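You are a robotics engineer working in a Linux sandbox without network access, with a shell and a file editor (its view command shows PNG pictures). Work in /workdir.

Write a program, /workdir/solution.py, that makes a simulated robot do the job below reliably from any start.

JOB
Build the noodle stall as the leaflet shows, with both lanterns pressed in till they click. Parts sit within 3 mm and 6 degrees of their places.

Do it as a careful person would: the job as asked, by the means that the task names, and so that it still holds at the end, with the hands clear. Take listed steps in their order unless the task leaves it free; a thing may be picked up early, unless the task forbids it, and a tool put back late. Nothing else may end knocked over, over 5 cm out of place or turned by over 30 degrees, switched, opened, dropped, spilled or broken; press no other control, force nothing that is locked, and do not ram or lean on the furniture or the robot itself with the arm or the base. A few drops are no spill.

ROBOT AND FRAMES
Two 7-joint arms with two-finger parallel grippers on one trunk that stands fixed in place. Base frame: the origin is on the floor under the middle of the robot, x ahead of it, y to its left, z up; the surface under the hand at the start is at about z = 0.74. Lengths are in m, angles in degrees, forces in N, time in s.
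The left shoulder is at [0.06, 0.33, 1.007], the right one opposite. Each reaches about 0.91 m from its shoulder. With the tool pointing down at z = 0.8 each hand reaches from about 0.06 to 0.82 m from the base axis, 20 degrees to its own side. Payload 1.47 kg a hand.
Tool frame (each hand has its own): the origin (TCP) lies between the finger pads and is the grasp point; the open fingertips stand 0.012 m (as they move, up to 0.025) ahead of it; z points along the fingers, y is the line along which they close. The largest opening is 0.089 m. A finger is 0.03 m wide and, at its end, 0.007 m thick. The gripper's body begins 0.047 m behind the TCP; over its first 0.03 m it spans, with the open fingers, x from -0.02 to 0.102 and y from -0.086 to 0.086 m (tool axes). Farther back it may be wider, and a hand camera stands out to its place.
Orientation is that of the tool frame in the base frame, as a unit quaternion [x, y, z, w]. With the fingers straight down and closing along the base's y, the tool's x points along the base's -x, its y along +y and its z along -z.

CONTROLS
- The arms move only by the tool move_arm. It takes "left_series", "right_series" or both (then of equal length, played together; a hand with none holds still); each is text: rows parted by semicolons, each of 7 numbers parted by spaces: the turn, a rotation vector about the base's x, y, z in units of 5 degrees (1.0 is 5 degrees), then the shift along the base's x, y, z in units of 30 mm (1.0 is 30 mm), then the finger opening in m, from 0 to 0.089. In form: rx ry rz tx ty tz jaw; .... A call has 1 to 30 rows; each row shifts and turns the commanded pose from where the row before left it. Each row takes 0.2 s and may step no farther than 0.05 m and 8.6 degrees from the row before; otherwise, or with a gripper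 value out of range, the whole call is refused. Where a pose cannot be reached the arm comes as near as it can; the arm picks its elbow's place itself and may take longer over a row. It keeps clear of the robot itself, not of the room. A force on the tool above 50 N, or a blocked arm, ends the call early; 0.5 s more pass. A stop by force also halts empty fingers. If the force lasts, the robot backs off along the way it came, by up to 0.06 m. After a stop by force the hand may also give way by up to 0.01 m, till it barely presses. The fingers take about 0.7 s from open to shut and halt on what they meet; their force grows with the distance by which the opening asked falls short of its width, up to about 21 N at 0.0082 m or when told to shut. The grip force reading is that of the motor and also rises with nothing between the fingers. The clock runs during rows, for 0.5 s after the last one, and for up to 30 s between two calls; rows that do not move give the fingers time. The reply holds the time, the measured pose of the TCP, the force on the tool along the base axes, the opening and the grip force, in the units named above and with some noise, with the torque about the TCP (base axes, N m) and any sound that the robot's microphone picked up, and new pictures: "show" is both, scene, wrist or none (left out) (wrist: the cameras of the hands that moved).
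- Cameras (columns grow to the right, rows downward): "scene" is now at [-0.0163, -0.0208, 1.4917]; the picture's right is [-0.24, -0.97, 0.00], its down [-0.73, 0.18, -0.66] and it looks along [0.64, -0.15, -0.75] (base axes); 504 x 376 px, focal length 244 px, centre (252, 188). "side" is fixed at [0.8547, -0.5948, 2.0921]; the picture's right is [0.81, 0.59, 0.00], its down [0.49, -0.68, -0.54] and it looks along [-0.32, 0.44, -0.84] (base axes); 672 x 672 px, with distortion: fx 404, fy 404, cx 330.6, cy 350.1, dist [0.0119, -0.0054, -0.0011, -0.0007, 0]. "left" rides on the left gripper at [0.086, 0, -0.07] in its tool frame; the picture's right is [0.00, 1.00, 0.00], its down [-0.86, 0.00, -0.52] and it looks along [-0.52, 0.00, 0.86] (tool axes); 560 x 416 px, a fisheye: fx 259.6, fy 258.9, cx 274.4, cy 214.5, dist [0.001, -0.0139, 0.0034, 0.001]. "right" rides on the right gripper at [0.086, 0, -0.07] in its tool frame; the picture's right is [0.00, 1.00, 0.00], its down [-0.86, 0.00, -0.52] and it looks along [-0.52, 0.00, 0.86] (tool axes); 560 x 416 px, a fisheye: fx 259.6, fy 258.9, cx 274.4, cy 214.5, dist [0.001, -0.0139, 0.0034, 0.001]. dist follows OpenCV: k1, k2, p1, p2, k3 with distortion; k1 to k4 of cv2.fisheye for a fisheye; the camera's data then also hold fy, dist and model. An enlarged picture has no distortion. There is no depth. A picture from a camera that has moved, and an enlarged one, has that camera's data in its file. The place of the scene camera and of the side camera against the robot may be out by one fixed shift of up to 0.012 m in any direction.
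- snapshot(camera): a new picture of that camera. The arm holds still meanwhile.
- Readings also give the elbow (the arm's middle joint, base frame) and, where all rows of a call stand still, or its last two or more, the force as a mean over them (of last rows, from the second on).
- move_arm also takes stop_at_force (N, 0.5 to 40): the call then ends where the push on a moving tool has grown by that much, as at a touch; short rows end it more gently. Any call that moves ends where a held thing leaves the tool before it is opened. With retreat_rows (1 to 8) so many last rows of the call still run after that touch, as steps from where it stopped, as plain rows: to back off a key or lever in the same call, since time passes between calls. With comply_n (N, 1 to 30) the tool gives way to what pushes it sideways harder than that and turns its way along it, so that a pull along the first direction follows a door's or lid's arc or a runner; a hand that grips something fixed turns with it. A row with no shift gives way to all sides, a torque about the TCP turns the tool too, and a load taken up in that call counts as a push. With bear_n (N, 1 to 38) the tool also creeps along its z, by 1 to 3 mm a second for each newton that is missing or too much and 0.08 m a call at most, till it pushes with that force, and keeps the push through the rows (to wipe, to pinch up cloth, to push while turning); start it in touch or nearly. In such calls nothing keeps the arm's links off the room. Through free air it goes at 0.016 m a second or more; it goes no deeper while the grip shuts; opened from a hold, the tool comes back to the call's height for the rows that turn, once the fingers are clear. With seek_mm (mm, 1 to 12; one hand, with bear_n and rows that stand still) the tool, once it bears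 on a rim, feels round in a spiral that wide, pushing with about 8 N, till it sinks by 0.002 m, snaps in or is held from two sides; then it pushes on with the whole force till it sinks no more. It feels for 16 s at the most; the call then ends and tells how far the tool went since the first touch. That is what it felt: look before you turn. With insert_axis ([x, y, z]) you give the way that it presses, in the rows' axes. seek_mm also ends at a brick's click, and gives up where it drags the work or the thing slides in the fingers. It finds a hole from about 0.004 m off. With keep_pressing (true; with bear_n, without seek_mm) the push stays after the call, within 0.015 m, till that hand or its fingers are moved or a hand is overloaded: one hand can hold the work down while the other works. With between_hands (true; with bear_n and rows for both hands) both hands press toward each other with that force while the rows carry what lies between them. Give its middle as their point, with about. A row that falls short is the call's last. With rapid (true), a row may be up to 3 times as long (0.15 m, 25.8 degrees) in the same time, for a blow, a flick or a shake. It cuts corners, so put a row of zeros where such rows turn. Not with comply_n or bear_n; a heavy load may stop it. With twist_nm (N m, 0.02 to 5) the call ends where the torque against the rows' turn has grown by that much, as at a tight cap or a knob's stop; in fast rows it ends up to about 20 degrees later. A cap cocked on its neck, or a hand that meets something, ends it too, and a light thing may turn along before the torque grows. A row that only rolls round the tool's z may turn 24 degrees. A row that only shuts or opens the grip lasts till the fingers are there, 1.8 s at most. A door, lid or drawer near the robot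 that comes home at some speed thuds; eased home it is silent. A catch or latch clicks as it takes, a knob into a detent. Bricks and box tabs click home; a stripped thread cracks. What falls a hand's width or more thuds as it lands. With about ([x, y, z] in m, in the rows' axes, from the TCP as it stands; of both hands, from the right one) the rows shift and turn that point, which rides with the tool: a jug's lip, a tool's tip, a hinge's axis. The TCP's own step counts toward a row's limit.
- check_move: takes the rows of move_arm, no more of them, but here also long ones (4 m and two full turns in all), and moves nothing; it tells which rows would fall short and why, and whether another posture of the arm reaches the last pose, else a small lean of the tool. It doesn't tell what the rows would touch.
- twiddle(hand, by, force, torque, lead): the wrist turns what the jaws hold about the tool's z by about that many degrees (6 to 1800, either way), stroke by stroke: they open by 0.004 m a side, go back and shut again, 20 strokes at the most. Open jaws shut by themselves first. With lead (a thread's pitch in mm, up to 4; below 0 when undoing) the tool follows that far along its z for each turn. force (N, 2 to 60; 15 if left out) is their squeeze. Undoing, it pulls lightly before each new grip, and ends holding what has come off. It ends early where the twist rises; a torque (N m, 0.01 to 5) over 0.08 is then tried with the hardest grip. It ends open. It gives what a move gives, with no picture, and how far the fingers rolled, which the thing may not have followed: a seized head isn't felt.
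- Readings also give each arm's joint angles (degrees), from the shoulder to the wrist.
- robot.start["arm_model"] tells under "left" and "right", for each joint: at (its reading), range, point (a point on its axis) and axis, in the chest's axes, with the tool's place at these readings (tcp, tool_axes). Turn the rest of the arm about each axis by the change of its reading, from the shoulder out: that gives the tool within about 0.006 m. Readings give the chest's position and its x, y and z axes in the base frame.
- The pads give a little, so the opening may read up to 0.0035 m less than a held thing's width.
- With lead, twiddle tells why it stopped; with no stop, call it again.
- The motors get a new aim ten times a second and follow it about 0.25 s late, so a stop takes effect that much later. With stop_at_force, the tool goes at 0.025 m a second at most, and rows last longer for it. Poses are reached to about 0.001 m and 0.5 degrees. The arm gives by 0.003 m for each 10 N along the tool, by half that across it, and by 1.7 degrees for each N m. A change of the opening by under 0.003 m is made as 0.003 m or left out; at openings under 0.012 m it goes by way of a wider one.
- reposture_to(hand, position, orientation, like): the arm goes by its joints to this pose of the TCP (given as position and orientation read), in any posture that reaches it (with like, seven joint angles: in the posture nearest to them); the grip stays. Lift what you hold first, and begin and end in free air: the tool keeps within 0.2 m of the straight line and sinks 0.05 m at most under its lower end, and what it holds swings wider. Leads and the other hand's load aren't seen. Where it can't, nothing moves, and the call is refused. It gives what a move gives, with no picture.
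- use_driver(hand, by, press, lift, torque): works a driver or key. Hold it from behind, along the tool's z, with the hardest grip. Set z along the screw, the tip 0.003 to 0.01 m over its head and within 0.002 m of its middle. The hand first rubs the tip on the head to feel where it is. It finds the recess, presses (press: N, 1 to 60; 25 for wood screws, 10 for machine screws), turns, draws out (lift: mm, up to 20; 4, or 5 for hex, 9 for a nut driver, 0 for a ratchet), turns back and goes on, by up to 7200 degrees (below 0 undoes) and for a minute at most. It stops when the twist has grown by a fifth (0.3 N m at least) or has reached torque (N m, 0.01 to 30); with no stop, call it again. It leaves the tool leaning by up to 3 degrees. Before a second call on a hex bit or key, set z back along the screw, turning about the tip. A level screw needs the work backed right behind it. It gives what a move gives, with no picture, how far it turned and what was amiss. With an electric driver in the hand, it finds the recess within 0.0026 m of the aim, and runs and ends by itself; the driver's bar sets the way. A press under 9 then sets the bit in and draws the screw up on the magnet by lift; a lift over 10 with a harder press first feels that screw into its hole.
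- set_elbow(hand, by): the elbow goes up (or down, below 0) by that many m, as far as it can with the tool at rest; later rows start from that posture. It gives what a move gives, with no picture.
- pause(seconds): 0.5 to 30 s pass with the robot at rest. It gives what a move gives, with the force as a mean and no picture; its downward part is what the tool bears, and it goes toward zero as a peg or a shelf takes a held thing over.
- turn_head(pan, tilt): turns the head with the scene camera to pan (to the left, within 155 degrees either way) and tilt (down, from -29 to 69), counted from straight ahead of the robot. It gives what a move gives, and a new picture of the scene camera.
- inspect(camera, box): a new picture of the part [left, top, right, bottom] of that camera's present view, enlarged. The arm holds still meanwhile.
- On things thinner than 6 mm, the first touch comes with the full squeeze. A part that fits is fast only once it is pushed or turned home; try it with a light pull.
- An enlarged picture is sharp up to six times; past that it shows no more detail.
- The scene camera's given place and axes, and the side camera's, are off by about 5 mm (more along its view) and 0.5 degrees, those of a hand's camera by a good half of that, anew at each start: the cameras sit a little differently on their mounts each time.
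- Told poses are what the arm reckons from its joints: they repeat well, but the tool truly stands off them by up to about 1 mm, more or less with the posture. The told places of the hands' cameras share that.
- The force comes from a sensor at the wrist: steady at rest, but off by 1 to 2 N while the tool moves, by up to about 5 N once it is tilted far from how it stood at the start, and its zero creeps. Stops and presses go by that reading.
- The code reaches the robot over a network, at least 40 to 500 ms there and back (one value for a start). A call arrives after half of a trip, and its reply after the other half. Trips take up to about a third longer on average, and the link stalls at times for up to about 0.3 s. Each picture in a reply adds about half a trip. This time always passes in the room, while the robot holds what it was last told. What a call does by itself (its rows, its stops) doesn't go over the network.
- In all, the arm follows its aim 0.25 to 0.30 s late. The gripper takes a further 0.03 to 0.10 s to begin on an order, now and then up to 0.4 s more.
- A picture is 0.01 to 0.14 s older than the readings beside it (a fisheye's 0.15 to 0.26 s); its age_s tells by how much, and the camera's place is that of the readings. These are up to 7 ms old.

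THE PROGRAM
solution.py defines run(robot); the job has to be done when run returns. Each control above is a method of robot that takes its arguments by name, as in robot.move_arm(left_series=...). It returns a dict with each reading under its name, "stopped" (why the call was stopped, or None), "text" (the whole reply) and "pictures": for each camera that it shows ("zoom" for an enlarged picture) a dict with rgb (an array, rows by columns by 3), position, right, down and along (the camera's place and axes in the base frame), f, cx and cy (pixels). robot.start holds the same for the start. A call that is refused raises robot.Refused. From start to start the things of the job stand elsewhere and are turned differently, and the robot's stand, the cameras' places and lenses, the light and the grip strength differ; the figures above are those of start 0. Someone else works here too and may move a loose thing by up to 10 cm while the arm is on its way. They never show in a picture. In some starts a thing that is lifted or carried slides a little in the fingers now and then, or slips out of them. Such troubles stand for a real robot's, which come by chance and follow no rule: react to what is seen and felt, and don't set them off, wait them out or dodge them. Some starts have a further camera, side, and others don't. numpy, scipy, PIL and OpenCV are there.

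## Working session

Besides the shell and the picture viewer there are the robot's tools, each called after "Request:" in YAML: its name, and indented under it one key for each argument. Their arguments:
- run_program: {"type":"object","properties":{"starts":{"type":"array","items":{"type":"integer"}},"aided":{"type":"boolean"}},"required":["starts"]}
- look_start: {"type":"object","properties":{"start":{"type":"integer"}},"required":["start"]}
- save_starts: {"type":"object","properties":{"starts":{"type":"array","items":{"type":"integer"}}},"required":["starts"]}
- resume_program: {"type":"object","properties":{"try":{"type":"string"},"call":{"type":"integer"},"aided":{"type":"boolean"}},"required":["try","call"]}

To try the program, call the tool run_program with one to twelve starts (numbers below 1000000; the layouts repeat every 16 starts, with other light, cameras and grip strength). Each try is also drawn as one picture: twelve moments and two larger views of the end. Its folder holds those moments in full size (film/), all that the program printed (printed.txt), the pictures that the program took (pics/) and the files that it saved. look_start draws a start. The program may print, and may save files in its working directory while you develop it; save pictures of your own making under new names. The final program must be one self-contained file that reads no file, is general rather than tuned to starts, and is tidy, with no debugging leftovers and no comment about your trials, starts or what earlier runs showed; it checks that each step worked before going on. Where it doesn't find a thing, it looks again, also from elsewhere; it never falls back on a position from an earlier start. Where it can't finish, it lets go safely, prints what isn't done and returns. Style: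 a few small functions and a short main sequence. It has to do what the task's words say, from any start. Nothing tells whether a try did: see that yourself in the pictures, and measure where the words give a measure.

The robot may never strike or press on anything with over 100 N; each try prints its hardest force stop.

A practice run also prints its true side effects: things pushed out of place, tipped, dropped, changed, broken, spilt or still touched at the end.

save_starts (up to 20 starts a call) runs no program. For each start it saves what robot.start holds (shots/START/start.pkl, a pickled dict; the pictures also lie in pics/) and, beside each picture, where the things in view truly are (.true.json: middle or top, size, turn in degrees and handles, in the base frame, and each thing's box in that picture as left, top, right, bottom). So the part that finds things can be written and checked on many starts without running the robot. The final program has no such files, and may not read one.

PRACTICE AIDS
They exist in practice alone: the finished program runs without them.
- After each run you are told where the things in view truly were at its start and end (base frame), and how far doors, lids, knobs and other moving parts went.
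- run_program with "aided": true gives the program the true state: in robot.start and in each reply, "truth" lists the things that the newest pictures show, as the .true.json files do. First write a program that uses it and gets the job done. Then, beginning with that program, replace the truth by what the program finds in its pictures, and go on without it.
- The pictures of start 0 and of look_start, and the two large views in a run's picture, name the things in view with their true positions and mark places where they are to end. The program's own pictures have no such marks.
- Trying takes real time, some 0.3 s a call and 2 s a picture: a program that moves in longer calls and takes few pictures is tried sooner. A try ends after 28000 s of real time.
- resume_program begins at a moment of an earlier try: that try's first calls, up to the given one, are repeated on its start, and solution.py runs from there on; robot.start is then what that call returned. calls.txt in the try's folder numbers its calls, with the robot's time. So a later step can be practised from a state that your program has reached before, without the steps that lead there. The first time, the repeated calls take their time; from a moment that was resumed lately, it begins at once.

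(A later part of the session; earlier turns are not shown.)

```bash
cd /workdir; cat src/g_job.py
```

```text
# ---------------------------------------------------------------- the job

def choose(bench, kind, goal):
    """The best next transfer toward getting a part of that kind to the goal, and the part that it moves."""
    loose = [part for part in bench.parts if part.goal is None]
    spare = [part for part in loose if part.kind is kind]
    for part in loose:
        if part.T is None or part.lost:
            bench.search(part)
    options = [(plan_direct(part, goal, bench.arms, bench.ground(part)), part) for part in spare]
    if all(move.cost > 12 for move, _ in options):
        options += [(plan_detour(part, goal, bench.arms, bench.base.T, bench.ground(part)), part) for part in spare]
    move, part = min(options, key=lambda option: option[0].cost)
    if move.arm:
        return move, part
    for other in blockers(bench, part, loose):
        place = bench.base.T @ next(place for sort, place in STEPS if sort is other.kind)
        move = plan_detour(other, place, bench.arms, bench.base.T, bench.ground(other))
        if move.arm:
            return move, other
    raise DeadEnd(f"there is no way to grip the {kind.name}")


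def blockers(bench, part, loose):
    """The loose parts that keep the hands from this one, nearest first."""
    def free(*without):
        start = Station(part.kind, part.T, makeshift_grips(part.kind), bench.ground(part, *without))
        return plan_transfer(start, start, bench.arms).arm

    near = sorted(loose, key=lambda other: norm(other.corners - part.hub, axis=1).min())[:7]
    near = [other for other in near if other is not part]
    if not free(*near):
        return []
    for other in near[::-1]:
        rest = [each for each in near if each is not other]
        near = rest if free(*rest) else near
    return near


def approach(bench, kind, goal):
    """Bring the open hand over the part to take next and make sure of it. Returns the part and its transfer."""
    for again in range(5):
        move, part = choose(bench, kind, goal)
        arm, before, least = move.arm, part.T, 0.48 if again or part.kind.round else 0.78
        if arm.twisted():
            bench.park(arm)
        arm.jaw = LOOKING_JAW
        part.failed_takes.append((arm, move.here))
        bench.travel(arm, raised(move.here, bench.headroom(arm, move.here, 45)), [move.here])
        if measure(part, [arm.look(part.corners)], bench.things(part), (STEADY, RESTING)) < least:
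            part.T, part.lost = before, True
        elif max(map(norm, part.error(before))) < 6:
            return part, move._replace(here=part.T @ inv(before) @ move.here)
        part.failed_takes.pop()
    raise Trouble(f"the {kind.name} does not stay in its place")


def take(part, move):
    """Grip the part as planned, and lift it."""
    kind, arm, here, width = part.kind, move.arm, move.here, move.grip.width
    arm.jaw = move.grip.opening
    arm.settle(raised(here, max(arm.T[2, 3] - here[2, 3], 20)), 0.6)
    height = arm.aim[2, 3] - here[2, 3]
    if height > 20 and arm.lower(height - 15, 6, 5) or arm.lower(arm.T[2, 3] - here[2, 3], 5, 2):
        if arm.T[2, 3] - here[2, 3] > 2.5:
            raise Trouble(f"the fingers met something on the way to the {kind.name}")
        arm.move(raised(arm.aim, 1.5))
    offset = inv(arm.T) @ here
    if abs(offset[1, 3]) > 2.5:
        raise Trouble(f"the hand does not get to the {kind.name}")
    arm.grip(0)
    if not (max(width - 3.5, 2.5) if move.final else 2.5) < arm.width < width + 2:
        part.lost = True
        raise Trouble(f"the fingers missed the {kind.name}")
    part.failed_takes.clear()
    arm.load, arm.span, part.origin = part, arm.width, part.T
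    arm.hold = pose(offset[:3, 3] * (1, 0, 1), rotvec(offset) * Y) @ inv(here) @ part.T
    arm.move(raised(arm.aim, 25), 4)


def adapt(bench, kind, seat, views):
    """The seat, moved along with the parts that bear it as the pictures show them."""
    bearers = [part for part in bench.parts if part.kind is kind.bearer and part.goal is not None and part.kind.bearer]
    meant, found = [], []
    for part in bearers:
        seen = Thing(part.kind, part.T)
        if fit(seen, views, bench.things(part), STEADY) > 0.6 and seen.sits(part.goal):
            part.T = seen.T
        marks = part.kind.hub + np.outer(PAIR, 50 * Y)
        meant.append(carry(part.aligned(part.goal), marks))
        found.append(carry(part.T, marks))
    if not bearers:
        return seat
    meant, found = np.concatenate(meant), np.concatenate(found)
    a, b = ((points - points.mean(0))[:, :2] @ (1, 1j) for points in (meant, found))
    return pose(found.mean(0), np.angle(np.vdot(a, b), deg=True) * Z) @ pose(-meant.mean(0)) @ seat


def sight(bench, arm, seat):
    """Measure how the part lies in the hand and where its seat is. Returns that seat."""
    part = arm.load
    views = bench.watch(arm, np.r_[part.corners, carry(seat, part.shape.corners)])
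    if measure(part, views, bench.things(part), (HELD, SLID, SLID * (2, 1, 2, 1, 2, 1)), arm.T) < 0.4:
        raise Trouble(f"the {part.kind.name} is not to be seen in the hand")
    arm.hold = inv(arm.T) @ part.T
    return adapt(bench, part.kind, seat, views)


def push_home(arm, T, feel):
    """From just over the seat, take the tool down to this pose. Returns whether the part went in."""
    kind = arm.load.kind

    def height():
        return arm.T[2, 3] - T[2, 3]

    arm.settle(raised(T, kind.sink + 5))
    arm.lower(kind.sink + 9, 6, 1)
    for radius in (2, 3):
        if kind.bearer is POST and height() > 1.5:
            arm.wiggle(radius)
            arm.lower(height() + 4, 6, 1)
    if height() > (3 if kind is LANTERN else 1.5):
        arm.press(7)
    if feel and kind.bearer is not POST and height() > kind.sink - 2.5:
        arm.seek(3 if kind.bearer is None else 5, 6)
    if kind is LANTERN:
        return height() < 4 and (arm.press(25) or arm.press(32) or height() < 0.8)
    return height() < 2.5


def insert(bench, arm, seat):
    """Put the held part into its seat."""
    part, kind, sink = arm.load, arm.load.kind, arm.load.kind.sink
    T = seat @ inv(arm.hold)
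    bench.travel(arm, raised(T, bench.headroom(arm, T, sink + 15)), [T])
    for attempt in range(6):
        T = sight(bench, arm, seat) @ inv(arm.hold)
        height = arm.aim[2, 3] - T[2, 3]
        if height > sink + 25:
            arm.move(raised(T, height))
            if arm.lower(height - sink - 15, 6, 5):
                raise Trouble(f"the {part.kind.name} met something over its place")
            T = sight(bench, arm, seat) @ inv(arm.hold)
        if push_home(arm, T, attempt % 2 or not kind.bearer) and (kind is LANTERN or part.sits(sight(bench, arm, seat))):
            return
        arm.move(raised(arm.aim, T[2, 3] + sink + 8 - arm.T[2, 3]), 3)
    raise Trouble(f"the {part.kind.name} does not go in")


def let_go(bench, arm):
    """Open the hand and take it up clear of the part."""
    arm.load = None
    arm.grip(min(max(arm.span + 2 * GAP, 16), WIDEST_JAW))
    arm.move(raised(arm.aim, 20), 4)
    arm.move(raised(arm.aim, bench.headroom(arm, arm.aim, 20)))
    arm.grip(LOOKING_JAW)


def set_down(bench, arm, T):
    """Put the held part down on the mat, with the tool in about this pose."""
    bench.travel(arm, raised(T, bench.headroom(arm, T, 20)), [T])
    arm.settle(arm.aim, 0.8)
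    arm.lower(arm.T[2, 3] - T[2, 3] - 4, 6, 5) or arm.lower(12, 4, 1)
    arm.load.lost = True
    let_go(bench, arm)


def back_off(bench):
    """After a mishap: take the working hand straight up, and put what it holds back where it came from."""
    arm = bench.busy
    if arm:
        arm.aim = arm.T
        if not arm.load:
            arm.grip(max(arm.width + 6, 16) if arm.jaw == 0 else arm.jaw)
        arm.follow(steps_to(arm.aim, raised(arm.aim, bench.headroom(arm, arm.aim, 30)), 6))
        if arm.load:
            with suppress(Trouble):
                set_down(bench, arm, raised(arm.load.origin, 3) @ inv(arm.hold))


def build_in(bench, kind, goal):
    """Take a part of that kind to the goal, and see that it sits there."""
    for _ in range(10):
        try:
            part, move = approach(bench, kind, goal)
            arm = move.arm
            take(part, move)
            if not move.final:
                set_down(bench, arm, move.there)
                continue
            part.failed_puts.append((arm, move.there))
            insert(bench, arm, Thing(kind, move.there @ inv(move.here) @ part.origin).aligned(goal))
            let_go(bench, arm)
            part.lost = fit(part, bench.watch(arm, part.corners), bench.things(part), STEADY) < 0.5
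            if kind is LANTERN or not part.lost and part.sits(goal):
                part.T, part.goal, part.lost = part.T if kind.bearer else part.aligned(goal), goal, False
                return
        except Trouble as trouble:
            print(f"Trying again: {trouble}.")
            back_off(bench)
    raise DeadEnd(f"the {kind.name} could not be put in")


def prepare(bench):
    bench.find_base()
    bench.find_leaflet()
    for rank, arm in enumerate(sorted(bench.arms, key=lambda arm: norm(arm.shoulder - bench.base.hub))):
        bench.calibrate(arm, rank == 0)
    bench.survey()


def unfinished(bench):
    """The leaflet's steps that are still to do."""
    steps = [(kind, goal if bench.base.T is None else bench.base.T @ goal) for kind, goal in STEPS]
    return [(kind, goal) for kind, goal in steps
            if not any(part.kind is kind and np.array_equal(part.goal, goal) for part in bench.parts)]


def build(bench):
    for kind, goal in unfinished(bench):
        build_in(bench, kind, goal)


def withdraw(bench):
    """Lay down what is still held, and take the working hand away from the stall."""
    with suppress(Trouble):
        back_off(bench)
    with suppress(Trouble):
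        if bench.busy:
            bench.park(bench.busy)


def run(robot):
    bench = Bench(robot)
    try:
        prepare(bench)
        build(bench)
    except (Trouble, DeadEnd) as reason:
        print(f"Stopping: {reason}.")
    withdraw(bench)
    missing = [kind.name for kind, _ in unfinished(bench)]
    print(f"Not put in: {', '.join(missing)}." if missing else "The stall is built.")
```

```bash
cd /workdir/dev; cat debug.py; echo ------; cat goon.py; echo -----; cat build.py; echo ----; cat lg.py; echo ----; cat resume.py; echo ---; cat st.py; echo ---; cat end.py; echo ---; cat ed.py; for r in 24 25 26 27; do grep -ci "snap\|click" ../runs/026_start$r/debug.txt; done
```

```text
# ======================================================= DEVELOPMENT ONLY
import pickle, time, traceback, base64
np.set_printoptions(precision=2, suppress=True, linewidth=200)
_LOG = dict(views=[], fits=[], finds=[], states=[]); _S = dict(clock=0, t0=time.time(), bench=None, depth=0, zoom=0, calls=0)
_F = []
def _say(*a):
    if not _F: _F.append(open('debug.txt', 'w'))
    print(f"[{_S['clock']:.0f}|{_S['calls']}]", *a, file=_F[0], flush=True)
def _rel(T):
    B = _S['bench'].base.T
    T = T if B is None else inv(B) @ T
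    return f"{T[:3,3].round(1)} tilt {min(angle(T[:3,2],Z),angle(T[:3,2],-Z)):.1f} yaw {np.degrees(np.arctan2(T[1,0],T[0,0])):.1f}"
def _off(part, goal):
    G = part.aligned(goal); return f"foot {(part.T - G)[:3, 3]} rot {rotvec(part.T @ inv(G))}"
def _wrap(owner, name):
    def deco(f):
        old = owner[name] if isinstance(owner, dict) else getattr(owner, name)
        new = lambda *a, **k: f(old, *a, **k)
        owner.__setitem__(name, new) if isinstance(owner, dict) else setattr(owner, name, new)
    return deco
_G = globals()
class _Abort(BaseException): pass
class _Proxy:
    def __init__(s, r): s.r, s.start, s.Refused = r, r.start, r.Refused
    def __getattr__(s, n):
        def call(**k):
            _S['calls'] += 1
            if _S['clock'] > 2300: raise _Abort
            try: reply = getattr(s.r, n)(**k)
            except s.Refused as e: _S['text'] = f'REFUSED {e}'; _say('  REFUSED', n, str(e)[:150]); raise
            _S['clock'] = reply.get('clock', _S['clock']); _S['text'] = reply['text']; return reply
        return call
def _state(things): return [(t.kind.name, t.T.copy()) for t in things if t.T is not None]
def _slim(p): return {k: (v.shape if k == 'rgb' else np.asarray(v).tolist()) for k, v in p.items()}
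def _fat(p): return dict(p, rgb=np.zeros(p['rgb']))
def _dump(b):
    arms = [{k: (_slim(v) if k == 'lens' else b.parts.index(v) if k == 'load' and v else v) for k, v in vars(a).items() if k not in ('robot', 'reply')} for a in b.arms]
    return pickle.dumps(dict(arms=arms, busy=b.busy and b.busy.side, head=(_slim(b.head.lens), b.head.drift), base=b.base.T, leaflet=b.leaflet.T, parts=[(p.T, p.goal, p.lost) for p in b.parts], origins=[p.origin for p in b.parts], calls=_S['calls']))
def _restore(robot, data):
    d = pickle.loads(data); b = Bench.__new__(Bench); b.head, b.arms = Head.__new__(Head), []; vars(b.head).update(robot=robot, lens=_fat(d['head'][0]), drift=d['head'][1])
    b.base, b.leaflet, b.parts = Thing(BASE, d['base']), Thing(LEAFLET, d['leaflet']), [Thing(k) for k, _ in PACKED]
    for p, (T, goal, *lost) in zip(b.parts, d['parts']): p.T, p.goal, p.lost = T, goal, any(lost)
    for p, T in zip(b.parts, d.get('origins', ())): p.origin = T
    for a in d['arms']:
        arm = Arm.__new__(Arm); arm.bias = a['force']; arm.span = a['width']; arm.joints = np.array([0, 0, 0, 0, 0, 90, 0]); arm.turn_sign = 1 if a['side'] == 'right' else -1; vars(arm).update(a, robot=robot, lens=_fat(a['lens']), load=None if a['load'] is None else b.parts[a['load']]); b.arms.append(arm)
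    b.busy = next((a for a in b.arms if a.side == d['busy']), None); _S.update(bench=b, calls=d['calls']); return b
def _mark(label, *extra): _LOG['states'].append((_S['calls'], label, _dump(_S['bench']), extra))
@_wrap(Bench, '__init__')
def _(old, s, robot): _S['bench'] = s; old(s, robot)
@_wrap(Arm, 'read')
def _(old, s, reply):
    old(s, reply); s.reply = reply
    extra = [l for l in reply['text'].split('\n') if not l.startswith(('clock', 'left_', 'right_', 'chest', 'head', 'stopped')) and 'joints allow' not in l]
    if reply['stopped'] and 'as was asked' not in reply['stopped'] or extra: _say('    !', (reply['stopped'] or '').split('hand): ')[-1][:110], '|', ' / '.join(extra)[:200])
@_wrap(Arm, 'follow')
def _(old, s, path, **k):
    ok = old(s, path, **k); d = (s.T - path[-1])[:3, 3]
    if ok and not k and norm(d) > 1.8: _say('      off by', d, s.reply[s.side + '_joint angles'])
    if not ok and not k: _say('    follow failed', s.side, 'want', _rel(path[-1]), 'at', _rel(s.T), s.reply[s.side + '_joint angles'], s.force)
    return ok
@_wrap(Arm, 'reaches')
def _(old, s, path):
    r = old(s, path)
    if not r and _S.get('nr') != _S['calls'] - 1: _say('      no reach', _S.get('text', '').replace('\n', ' ')[:150])
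    if not r: _S['nr'] = _S['calls']
    return r
@_wrap(Bench, 'travel')
def _(old, s, arm, *a):
    old(s, arm, *a); j = np.array(arm.reply[arm.side + '_joint angles'])
    if arm.load or abs(j[[0, 2, 4]]).max() > 110 or j[5] < 15: _say('      joints', arm.side, j.round())
@_wrap(Arm, 'lift_elbow')
def _(old, s):
    T = s.T; j = s.reply[s.side + '_joint angles'] if hasattr(s, 'reply') else 0; old(s)
    if norm((s.T - T)[:3, 3]) > 1.5 or T is not s.T and 'reach' in s.text: _say('      elbow moved tool', (s.T - T)[:3, 3], j, s.reply[s.side + '_joint angles'])
@_wrap(Arm, 'lower')
def _(old, s, distance, force, *a):
    z = s.T[2, 3]; r = old(s, distance, force, *a)
    if r or s.load: _say(f'    lower {distance:.1f} F{force}: went {z - s.T[2, 3]:.1f} hit {r} f {s.force}', s.load and _rel(s.load.T) or '')
    return r
@_wrap(Arm, 'seek')
def _(old, s, *a):
    T = s.T; r = old(s, *a); _say('    seek', a, 'went', (s.T - T)[:3, 3], 'f', s.force, s.load and _rel(s.load.T) or ''); return r
@_wrap(Arm, 'press')
def _(old, s, *a):
    T = s.T; r = old(s, *a); _say('    press', a, 'went', (s.T - T)[:3, 3], 'f', s.force, s.load and _rel(s.load.T) or ''); return r
@_wrap(Arm, 'relax')
def _(old, s, *a):
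    T, f = s.T, s.force; r = old(s, *a)
    if s.T is not T: _say('      relax from f', f, 'went', (s.T - T)[:3, 3], rotvec(s.T @ inv(T)))
@_wrap(Arm, 'grip')
def _(old, s, w):
    old(s, w)
    if w == 0: _say('    shut', s.side, f'{s.width:.1f}', _rel(s.T), 'roll', round(s.roll), 'f', s.force)
@_wrap(Arm, 'correct')
def _(old, s, change):
    T = _S['bench'].base.T; old(s, change); d = (change @ T - T)[:3, 3]
    if norm(d) > 1.5: _say('    corrected', s.side, d, rotvec(change))
@_wrap(_G, 'enlarge')
def _(old, robot, camera, *a):
    p = old(robot, camera, *a); p['n'] = _S['zoom']; p['call'] = _S['calls']; _S['zoom'] += 1; return p
@_wrap(View, '__init__')
def _(old, s, picture, *a):
    old(s, picture, *a); s.n = picture.get('n')
    b = _S['bench']; arm = b.busy or b.arms[0]
    _LOG['views'].append(dict(picture={k: v for k, v in picture.items() if k != 'rgb'}, camera=s.T, tool=arm.T, width=[round(arm.width)]))
@_wrap(_G, 'fit')
def _(old, thing, views, others, spread, *a, **k):
    T0 = thing.T.copy(); cams = [v.T.copy() for v in views]; r = old(thing, views, others, spread, *a, **k)
    if not _S['depth']:
        _LOG['fits'].append(dict(kind=thing.kind.name, T0=T0, T=thing.T.copy(), views=[v.n for v in views], cams=cams, others=_state(others), spread=spread, a=a, k=k, r=r))
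        d = carry(thing.T, thing.kind.hub) - carry(T0, thing.kind.hub)
        if r < 0.62 or thing.kind is not BASE and (norm(d) > 0.6 or norm(rotvec(thing.T @ inv(T0))) > 1.2):
            _say(f"  fit#{len(_LOG['fits'])-1}", thing.kind.name, [v.n for v in views], f"{r:.2f}", 'moved', d.round(1), rotvec(thing.T @ inv(T0)).round(1))
    return r
@_wrap(Bench, 'find')
def _(old, s, thing, views, *a):
    others = _state(s.things(thing)); _S['depth'] += 1
    try: r = old(s, thing, views, *a)
    finally: _S['depth'] -= 1
    _LOG['finds'].append(dict(kind=thing.kind.name, T=thing.T, views=[v.n for v in views], others=others))
    _say(f"  find#{len(_LOG['finds'])-1}", thing.kind.name, views[-1].n, r and _rel(thing.T)); return r
@_wrap(_G, 'best_fit')
def _(old, *a):
    _S['depth'] += 1
    try: return old(*a)
    finally: _S['depth'] -= 1
@_wrap(Bench, 'calibrate')
def _(old, s, arm, *a):
    old(s, arm, *a); _say('calibrated', arm.side, arm.correction[:3, 3], rotvec(arm.correction), 'base', s.base.T[:3, 3], rotvec(s.base.T))
@_wrap(_G, 'build_in')
def _(old, b, kind, goal):
    _say('STEP', kind.name, _rel(goal)); _mark('step')
    try: old(b, kind, goal)
    except DeadEnd as e:
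        _say('  DEADEND', e); print('DEADEND', e)
        if b.busy and b.busy.load or not _G.get('_GO_ON'): raise
        _S['skipped'] = _S.get('skipped', 0) + 1
        if _S['skipped'] > 2: raise
    for part in b.parts:
        if part.goal is goal: _say('  DONE', kind.name, _off(Thing(kind, _LOG['fits'][-1]['T']), goal))
@_wrap(_G, 'insert')
def _(old, b, arm, seat, *a):
    _mark('insert', seat); return old(b, arm, seat, *a)
@_wrap(_G, 'back_off')
def _(old, b, *a):
    old(b, *a); _mark('mishap')
@_wrap(_G, 'choose')
def _(old, *a):
    t = time.time(); m, part = old(*a)
    if m.cost > 9 or not m.final: _say('  plan', part.kind.name, _rel(part.T), f'cost {m.cost:.1f} final {m.final} {time.time() - t:.0f}s')
    return m, part
@_wrap(Arm, 'untwist')
def _(old, s):
    j = s.joints; old(s); _say('      untwist', s.side, j.round(), s.joints.round())
@_wrap(_G, 'sight')
def _(old, b, arm, seat):
    r = old(b, arm, seat); _say('  sight', _off(arm.load, r), '| seat', (r - seat)[:3, 3] if arm.load.kind.bearer else ''); return r
@_wrap(Trouble, '__init__')
def _(old, s, *a):
    old(s, *a); _say('  TROUBLE', *a); _S['troubles'] = _S.get('troubles', 0) + 1
    if _S['troubles'] > 7: raise _Abort
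@_wrap(_G, 'run')
def _(old, robot):
    try: (_G.get('_resumed') or old)(_Proxy(robot))
    except (Trouble, DeadEnd) as e: print("ENDED", e)
    except _Abort: print("ABORTED")
    except Exception: print(traceback.format_exc()[-900:])
    finally:
        _LOG['end'] = _state(_S['bench'].things()) if _S['bench'].base.T is not None else []
        pickle.dump(_LOG, open('log.pkl', 'wb')); _say('end', f"{time.time()-_S['t0']:.0f}s real")
------
_GO_ON=True
-----
import sys,glob
s=''.join(open(f).read() for f in sorted(glob.glob('/workdir/src/*.py')))
open('/workdir/dev/prog.py','w').write(s)
for extra in sys.argv[1:]: s+='\n\n'+open(f'/workdir/dev/{extra}.py').read()
open('/workdir/solution.py','w').write(s)
compile(s,'solution.py','exec'); print(len(s.splitlines()),'lines')

import runpy; runpy.run_path('/workdir/solution.py')
----
# lg.py RUN...: the notable lines of the debug logs
import sys,glob,re
for name in sys.argv[1:]:
  for d in sorted(glob.glob(f'/workdir/runs/*{name}*')):
    print('==',d.split('/')[-1]); step=''; n=0; out=[]
    for l in open(d+'/debug.txt'):
        l=l.rstrip()
        if 'STEP' in l: step=l.split('STEP ')[1].split(' [')[0]; n=0; sk=0
        if 'lower' in l and re.search(r'lower [\d.]+ F6',l) and 'tilt' in l: n+=1
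        if 'DONE' in l:
            f=[float(x) for x in re.findall(r'-?\d+\.?\d*(?:e-?\d+)?',l.split('foot')[1])]
            if n>2 or max(map(abs,f[:3]))>1.6 or max(map(abs,f[3:]))>2.5: print('  ',l[:110],f'lowers {n}')
        elif any(k in l for k in ('TROUBLE','DEADEND','REFUSED','follow failed','] end ')) and 'lower' not in l and 'hit' not in l or 'heard' in l and 'snap' not in l: print('  ',l[:150],'<'+step+'>')
    print(open(d+'/printed.txt').read()[-500:] if 'Traceback' in open(d+'/printed.txt').read() or 'Error' in open(d+'/printed.txt').read() else '',end='')
----
# usage: resume.py RUN CALL [script]: builds solution.py to go on from the state marked at that call
import sys,glob,pickle,base64,subprocess
d=sorted(glob.glob(f'/workdir/runs/*{sys.argv[1]}'))[-1]; L=pickle.load(open(d+'/log.pkl','rb'))
c,label,data,extra=[s for s in L['states'] if s[0]==int(sys.argv[2])][-1]
body=open(f'/workdir/dev/{sys.argv[3]}.py').read() if len(sys.argv)>3 else '''
def _go(b, label, extra):
    if label == 'insert':
        part = b.busy.load; goal = min((b.base.T @ g for k, g in STEPS if k is part.kind), key=lambda g: norm(g[:3, 3] - extra[0][:3, 3])); insert(b, b.busy, Thing(part.kind, extra[0]).aligned(goal)); let_go(b, b.busy); part.goal = goal
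    build(b)
'''
open('/workdir/dev/_r.py','w').write(body+f"\ndef _resumed(robot):\n    _go(_restore(robot, base64.b64decode({base64.b64encode(data)!r})), {label!r}, pickle.loads(base64.b64decode({base64.b64encode(pickle.dumps(extra))!r})))\n")
subprocess.run(['python3','/workdir/dev/build.py','debug','_r'],check=True); print(d.split('/')[-1],c,label)
---
# load a marked state offline: from st import *; b,label,extra=load('017_start15',590)
import sys,glob,pickle,runpy
G=runpy.run_path('/workdir/dev/_dbg.py') if False else None
src=''.join(open(f).read() for f in sorted(glob.glob('/workdir/src/*.py')))+'\n'+open('/workdir/dev/debug.py').read().replace("open('debug.txt', 'w')","__import__('sys').stdout")
exec(compile(src,'prog','exec'),globals())
_rel=globals()['_rel']
__all__=[k for k in globals() if not k.startswith('__')]+['load']
def load(run,call=None):
    d=sorted(glob.glob(f'/workdir/runs/*{run}'))[-1]; L=pickle.load(open(d+'/log.pkl','rb'))
    c,label,data,extra=[s for s in L['states'] if call is None or s[0]==call][-1]
    return _restore(None,data),label,extra
---
# end.py RUN...: the last close views of each run
from rep import *
ims=[]
for d in [d for a in sys.argv[1:] for d in sorted(glob.glob(f'/workdir/runs/*{a}*'))]:
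    name=d.split('/')[-1]; r=Run(name); f=[f for f in r.log['fits'] if f['kind']=='sign']
    ns=f[-1]['views'] if f else sorted(r.v)[-3:]
    for n in ns[-2:]:
        im=(255*(r.view(n).rgb/255)**0.7).astype(np.uint8); cv2.putText(im,name,(4,14),0,.5,(255,0,255)); ims.append(im)
sheet(ims,4,sc=0.7)
---
def sub(p,a,b):
    import glob
    p=p if '/' in p else glob.glob('/workdir/src/'+p+'_*.py')[0]
    s=open(p).read(); assert s.count(a)==1,(p,a[:60],s.count(a)); open(p,'w').write(s.replace(a,b))
2
2
2
2
```

```bash
cd /workdir/runs; for r in 24 25 26 27; do echo == $r; grep -i "snap\|click" 026_start$r/debug.txt | cut -c1-260; tail -2 026_start$r/debug.txt | cut -c1-200; done; ls 026_start24
```

```text
== 24
[809|559]     !  | heard: snap
[878|594]     !  | heard: snap
[1147|792]   DONE sign foot [ 0.59 -0.41  1.32] rot [ 0.27  0.08 -0.45]
[1160|797] end 1591s real
== 25
[989|596]     !  | heard: snap
[1158|733]     !  | heard: snap
[1434|920]   DONE sign foot [1.05 3.78 1.08] rot [ 2.52 -0.23 -0.2 ]
[1450|925] end 1883s real
== 26
[1198|622]     !  | heard: snap
[1346|690]     !  | heard: snap
[1722|911]   DONE sign foot [0.23 1.14 1.02] rot [ 1.47 -0.24 -0.45]
[1740|916] end 2201s real
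== 27
[950|588]     !  | heard: snap
[1019|628]     !  | heard: snap
[1263|804]   DONE sign foot [0.52 0.08 0.73] rot [0.47 0.09 0.11]
[1278|809] end 1699s real
calls.txt
debug.txt
film
film.png
log.pkl
pics
printed.txt
solution.py
```

```bash
cd /workdir/dev; cat t23.py; grep -l "slipped out\|left the tool\|leaves" ../runs/*/debug.txt; grep -H -B3 -A6 "slipped out" ../runs/*/debug.txt | cut -c9-230 | head -70
```

```text
import glob,re
for d in sorted(glob.glob('/workdir/runs/0[012]*')):
    try: L=open(d+'/debug.txt').read().split('\n')
    except: continue
    n=0; out=[]; fresh=False; step=''
    for l in L:
        if 'STEP' in l: step=l.split('STEP ')[1].split(' [')[0]
        if ' shut ' in l: n+=1; fresh=True; mx=(0,0)
        if 'slipped' in l: out.append(f'#{n} DROP {step}')
        m=re.search(r'fit#\d+ (\D+) \[.*\] (\d\.\d+) moved \[(.*?)\] \[(.*?)\]',l)
        if m and fresh:
            a=sum(float(x)**2 for x in m[3].split())**.5; b=sum(float(x)**2 for x in m[4].split())**.5; mx=max(mx,(a,b))
        if 'sight' in l and fresh:
            fresh=False
            if mx[0]>3 or mx[1]>4: out.append(f'#{n} {step[:6]} {mx[0]:.0f}mm {mx[1]:.0f}d')
    if n>2: print(d.split('/')[-1],n,'lifts',out)
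../runs/016_start5/debug.txt
../runs/023_start16/debug.txt
../runs/023_start17/debug.txt
../runs/023_start19/debug.txt
../runs/026_start26/debug.txt
023_start16/debug.txt-[1112|769]   fit#334 lantern [271, 272, 273] 0.50 moved [ 0.8 -0.4  0.6] [2.1 3.6 0. ]
023_start16/debug.txt-[1112|769]   TROUBLE the lantern is not to be seen in the hand
023_start16/debug.txt-[1124|772]     ! the held thing left the tool; the commanded pose is now the measured one | 
023_start16/debug.txt:[1124|772]   TROUBLE the lantern slipped out of the fingers
023_start16/debug.txt-[1124|772]   plan lantern [ 109.2 -452.   -24.8] tilt 82.0 yaw -146.2 cost 18.2 final False 2s
023_start16/debug.txt-[1129|775]   find#11 lantern 275 [ 113.2 -465.1  -24. ] tilt 79.4 yaw -135.7
023_start16/debug.txt-[1129|775]   plan lantern [ 113.2 -465.1  -24. ] tilt 79.4 yaw -135.7 cost inf final True 16s
023_start16/debug.txt-[1157|779]   fit#335 lantern [276] 0.03 moved [ 1.6 -2.6  0.1] [-0.3 -0.3 -4.4]
023_start16/debug.txt-[1163|781]       off by [ 1.77 -0.19 -0.91] [-4.6, 43.9, -9.9, 61.8, -18.6, 70.4, 99.5]
023_start16/debug.txt-[1163|782]   find#12 lantern 277 False

023_start17/debug.txt-[1730|859]     !  | stops so far: 1, the hardest at 57 N
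023_start17/debug.txt-[1730|859]     lower 15.2 F5: went 14.9 hit False f [0.6 0.3 1. ] [ -43.6 -366.   -14.9] tilt 81.0 yaw -133.4
023_start17/debug.txt-[1731|860]     !  | stops so far: 1, the hardest at 57 N
023_start17/debug.txt:[1731|860]   TROUBLE the lantern slipped out of the fingers
023_start17/debug.txt-[1733|861]     !  | stops so far: 1, the hardest at 57 N
023_start17/debug.txt-[1735|862]     !  | stops so far: 1, the hardest at 57 N
023_start17/debug.txt-[1735|862]   plan lantern [-119.9 -371.8  -16.1] tilt 81.3 yaw 47.3 cost 22.5 final False 5s
023_start17/debug.txt-[1745|864]     !  | stops so far: 1, the hardest at 57 N
023_start17/debug.txt-[1745|865]   find#60 lantern 307 False
023_start17/debug.txt-[1750|867]     !  | stops so far: 1, the hardest at 57 N

023_start19/debug.txt-[442|260]   fit#85 window wall [89] 0.96 moved [-0.1 -0.6 -1.4] [ 0.2  0.1 -0.1]
023_start19/debug.txt-[451|266]     shut right 4.0 [-162.6  249.3   58.8] tilt 0.6 yaw 90.0 roll -23 f [0.9 0.4 0.1]
023_start19/debug.txt-[456|269]     ! the held thing left the tool; the commanded pose is now the measured one | 
023_start19/debug.txt:[456|269]   TROUBLE the window wall slipped out of the fingers
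023_start19/debug.txt-[462|274]   find#10 window wall 90 False
023_start19/debug.txt-[466|277]   find#11 window wall 91 False
023_start19/debug.txt-[470|280]   find#12 window wall 92 False
023_start19/debug.txt-[476|283]   find#13 window wall 93 False
023_start19/debug.txt-[481|286]   find#14 window wall 94 False
023_start19/debug.txt-[487|289]   find#15 window wall 95 [-349.2   63.   -25.6] tilt 89.6 yaw -114.9

026_start26/debug.txt-[399|185]   fit#62 stool [64] 0.83 moved [ 0.7  0.6 -0.8] [-0.1  0.2  0.1]
026_start26/debug.txt-[411|189]     shut right 23.5 [  95.9 -186.8   40.4] tilt 20.1 yaw -11.5 roll 0 f [-0.4 -0.4  1.2]
026_start26/debug.txt-[416|192]     ! the held thing left the tool; the commanded pose is now the measured one | 
026_start26/debug.txt:[416|192]   TROUBLE the stool slipped out of the fingers
026_start26/debug.txt-[424|197]   find#10 stool 65 [  86.6 -182.2  -18.1] tilt 1.8 yaw 3.4
026_start26/debug.txt-[433|200]   fit#64 stool [66] 0.84 moved [-0.1 -0.4  0.9] [-1.1 -1.3  0.2]
026_start26/debug.txt-[444|204]     shut right 23.5 [  86.3 -182.5   37.9] tilt 20.0 yaw -11.4 roll 0 f [ 0.2 -0.9  1.7]
026_start26/debug.txt-[453|207]       joints right [ 12.   0.   4. 136.  -5.  63. -10.]
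026_start26/debug.txt-[453|211]   fit#69 stool [67, 68, 69, 70] 0.84 moved [-0.1 -0.3 -0.7] [-0.9 -0.5 -0.4]
026_start26/debug.txt-[453|211]   sight foot [-0.03 -0.64 37.46] rot [-1.02 -0.57 -0.06] | seat 
```

```bash
cd /workdir/dev; python3 t23.py | cut -c1-220; grep -B4 -A3 "held thing left" ../runs/016_start5/debug.txt | cut -c1-200 | head -20; for r in 023_start19 026_start26 016_start5; do n=$(grep "held thing left" ../runs/$r/debug.txt | head -1 | sed 's/.*|\([0-9]*\)\].*/\1/'); echo $r $n; sed -n "$((n-3)),$((n+1))p" ../runs/$r/calls.txt | cut -c1-200; done
```

```text
013_start15 4 lifts []
016_start15 7 lifts ['#5 menu w 4mm 1d']
016_start5 5 lifts ['#1 counte 9mm 2d']
017_start15 8 lifts []
018_start15 3 lifts []
022_start15 3 lifts []
023_start16 15 lifts ['#14 DROP lantern', '#15 lanter 4mm 0d']
023_start17 15 lifts ['#14 DROP lantern']
023_start19 22 lifts ['#5 menu w 3mm 2d', '#6 DROP window wall', '#20 curtai 4mm 3d', '#22 sign 3mm 1d']
024_start20 31 lifts ['#7 window 8mm 1d', '#25 lanter 4mm 3d']
024_start21 24 lifts ['#23 counte 6mm 5d']
024_start22 29 lifts ['#7 window 14mm 1d']
025_start18 23 lifts ['#8 window 4mm 1d', '#9 window 4mm 1d', '#16 lanter 6mm 3d']
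025_start21 11 lifts []
026_start24 20 lifts []
026_start25 21 lifts ['#14 lanter 3mm 1d', '#21 sign 5mm 0d']
026_start26 22 lifts ['#4 DROP stool', '#6 menu w 20mm 0d', '#13 counte 4mm 0d', '#15 lanter 3mm 1d', '#21 roof 6mm 11d', '#22 sign 12mm 1d']
026_start27 20 lifts []
[339|179]   DONE stool foot [ 0.92 -0.04  0.02] rot [ 0.09 -0.44 -0.12]
[339|179] STEP menu wall [ 48.   0. -12.] tilt 0.0 yaw 0.0
[348|182]   fit#65 menu wall [72] 0.77 moved [-0.2 -0.8 -0.1] [-1.3  1.  -0.2]
[356|187]     shut right 4.0 [-114.6  299.    89. ] tilt 1.5 yaw 89.8 roll -24 f [-0.2  0.   0.7]
[361|189]     ! the held thing left the tool; the commanded pose is now the measured one | 
[361|189]     follow failed right want [ 48.4  -0.4 122.1] tilt 0.3 yaw 90.0 at [-30.3 143.7 159.2] tilt 0.5 yaw 89.8 [1.2, 3.3, 34.0, 120.5, -2.4, 57.4, -53.2] [-0.8 -0.3  0.7]
[361|189]   TROUBLE the right arm did not get through
[361|189] end 298s real
023_start19 269
266 450.9 s move_arm
267 453.1 s move_arm
268 453.6 s check_move
269 456.1 s move_arm
270 457.1 s move_arm
026_start26 192
189 410.7 s move_arm
190 413.3 s move_arm
191 414.5 s check_move
192 416.3 s move_arm
193 417.6 s move_arm
016_start5 189
186 354.9 s move_arm
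187 356.0 s move_arm
188 358.3 s move_arm
189 361.2 s move_arm
```

```bash
cd /workdir/runs; ls 016_start5/film 023_start19/film | head -40; python3 - <<'E'
from PIL import Image
import glob
a=sorted(glob.glob('/workdir/runs/016_start5/film/*'))[-1]; b=sorted(glob.glob('/workdir/runs/023_start19/film/*'))[-1]
print(a,b)
A,B=Image.open(a),Image.open(b); print(A.size,B.size)
im=Image.new('RGB',(A.width+B.width,max(A.height,B.height))); im.paste(A,(0,0)); im.paste(B,(A.width,0)); im.save('/workdir/v.png')
E
```

```text
016_start5/film:
00_0s.png
01_27s.png
02_47s.png
03_75s.png
04_91s.png
05_110s.png
06_135s.png
07_194s.png
08_233s.png
09_274s.png
10_322s.png
11_361s.png

023_start19/film:
00_0s.png
01_42s.png
02_95s.png
03_143s.png
04_227s.png
05_358s.png
06_494s.png
07_761s.png
08_900s.png
09_1058s.png
10_1307s.png
11_1480s.png
/workdir/runs/016_start5/film/11_361s.png /workdir/runs/023_start19/film/11_1480s.png
(640, 400) (640, 400)
```

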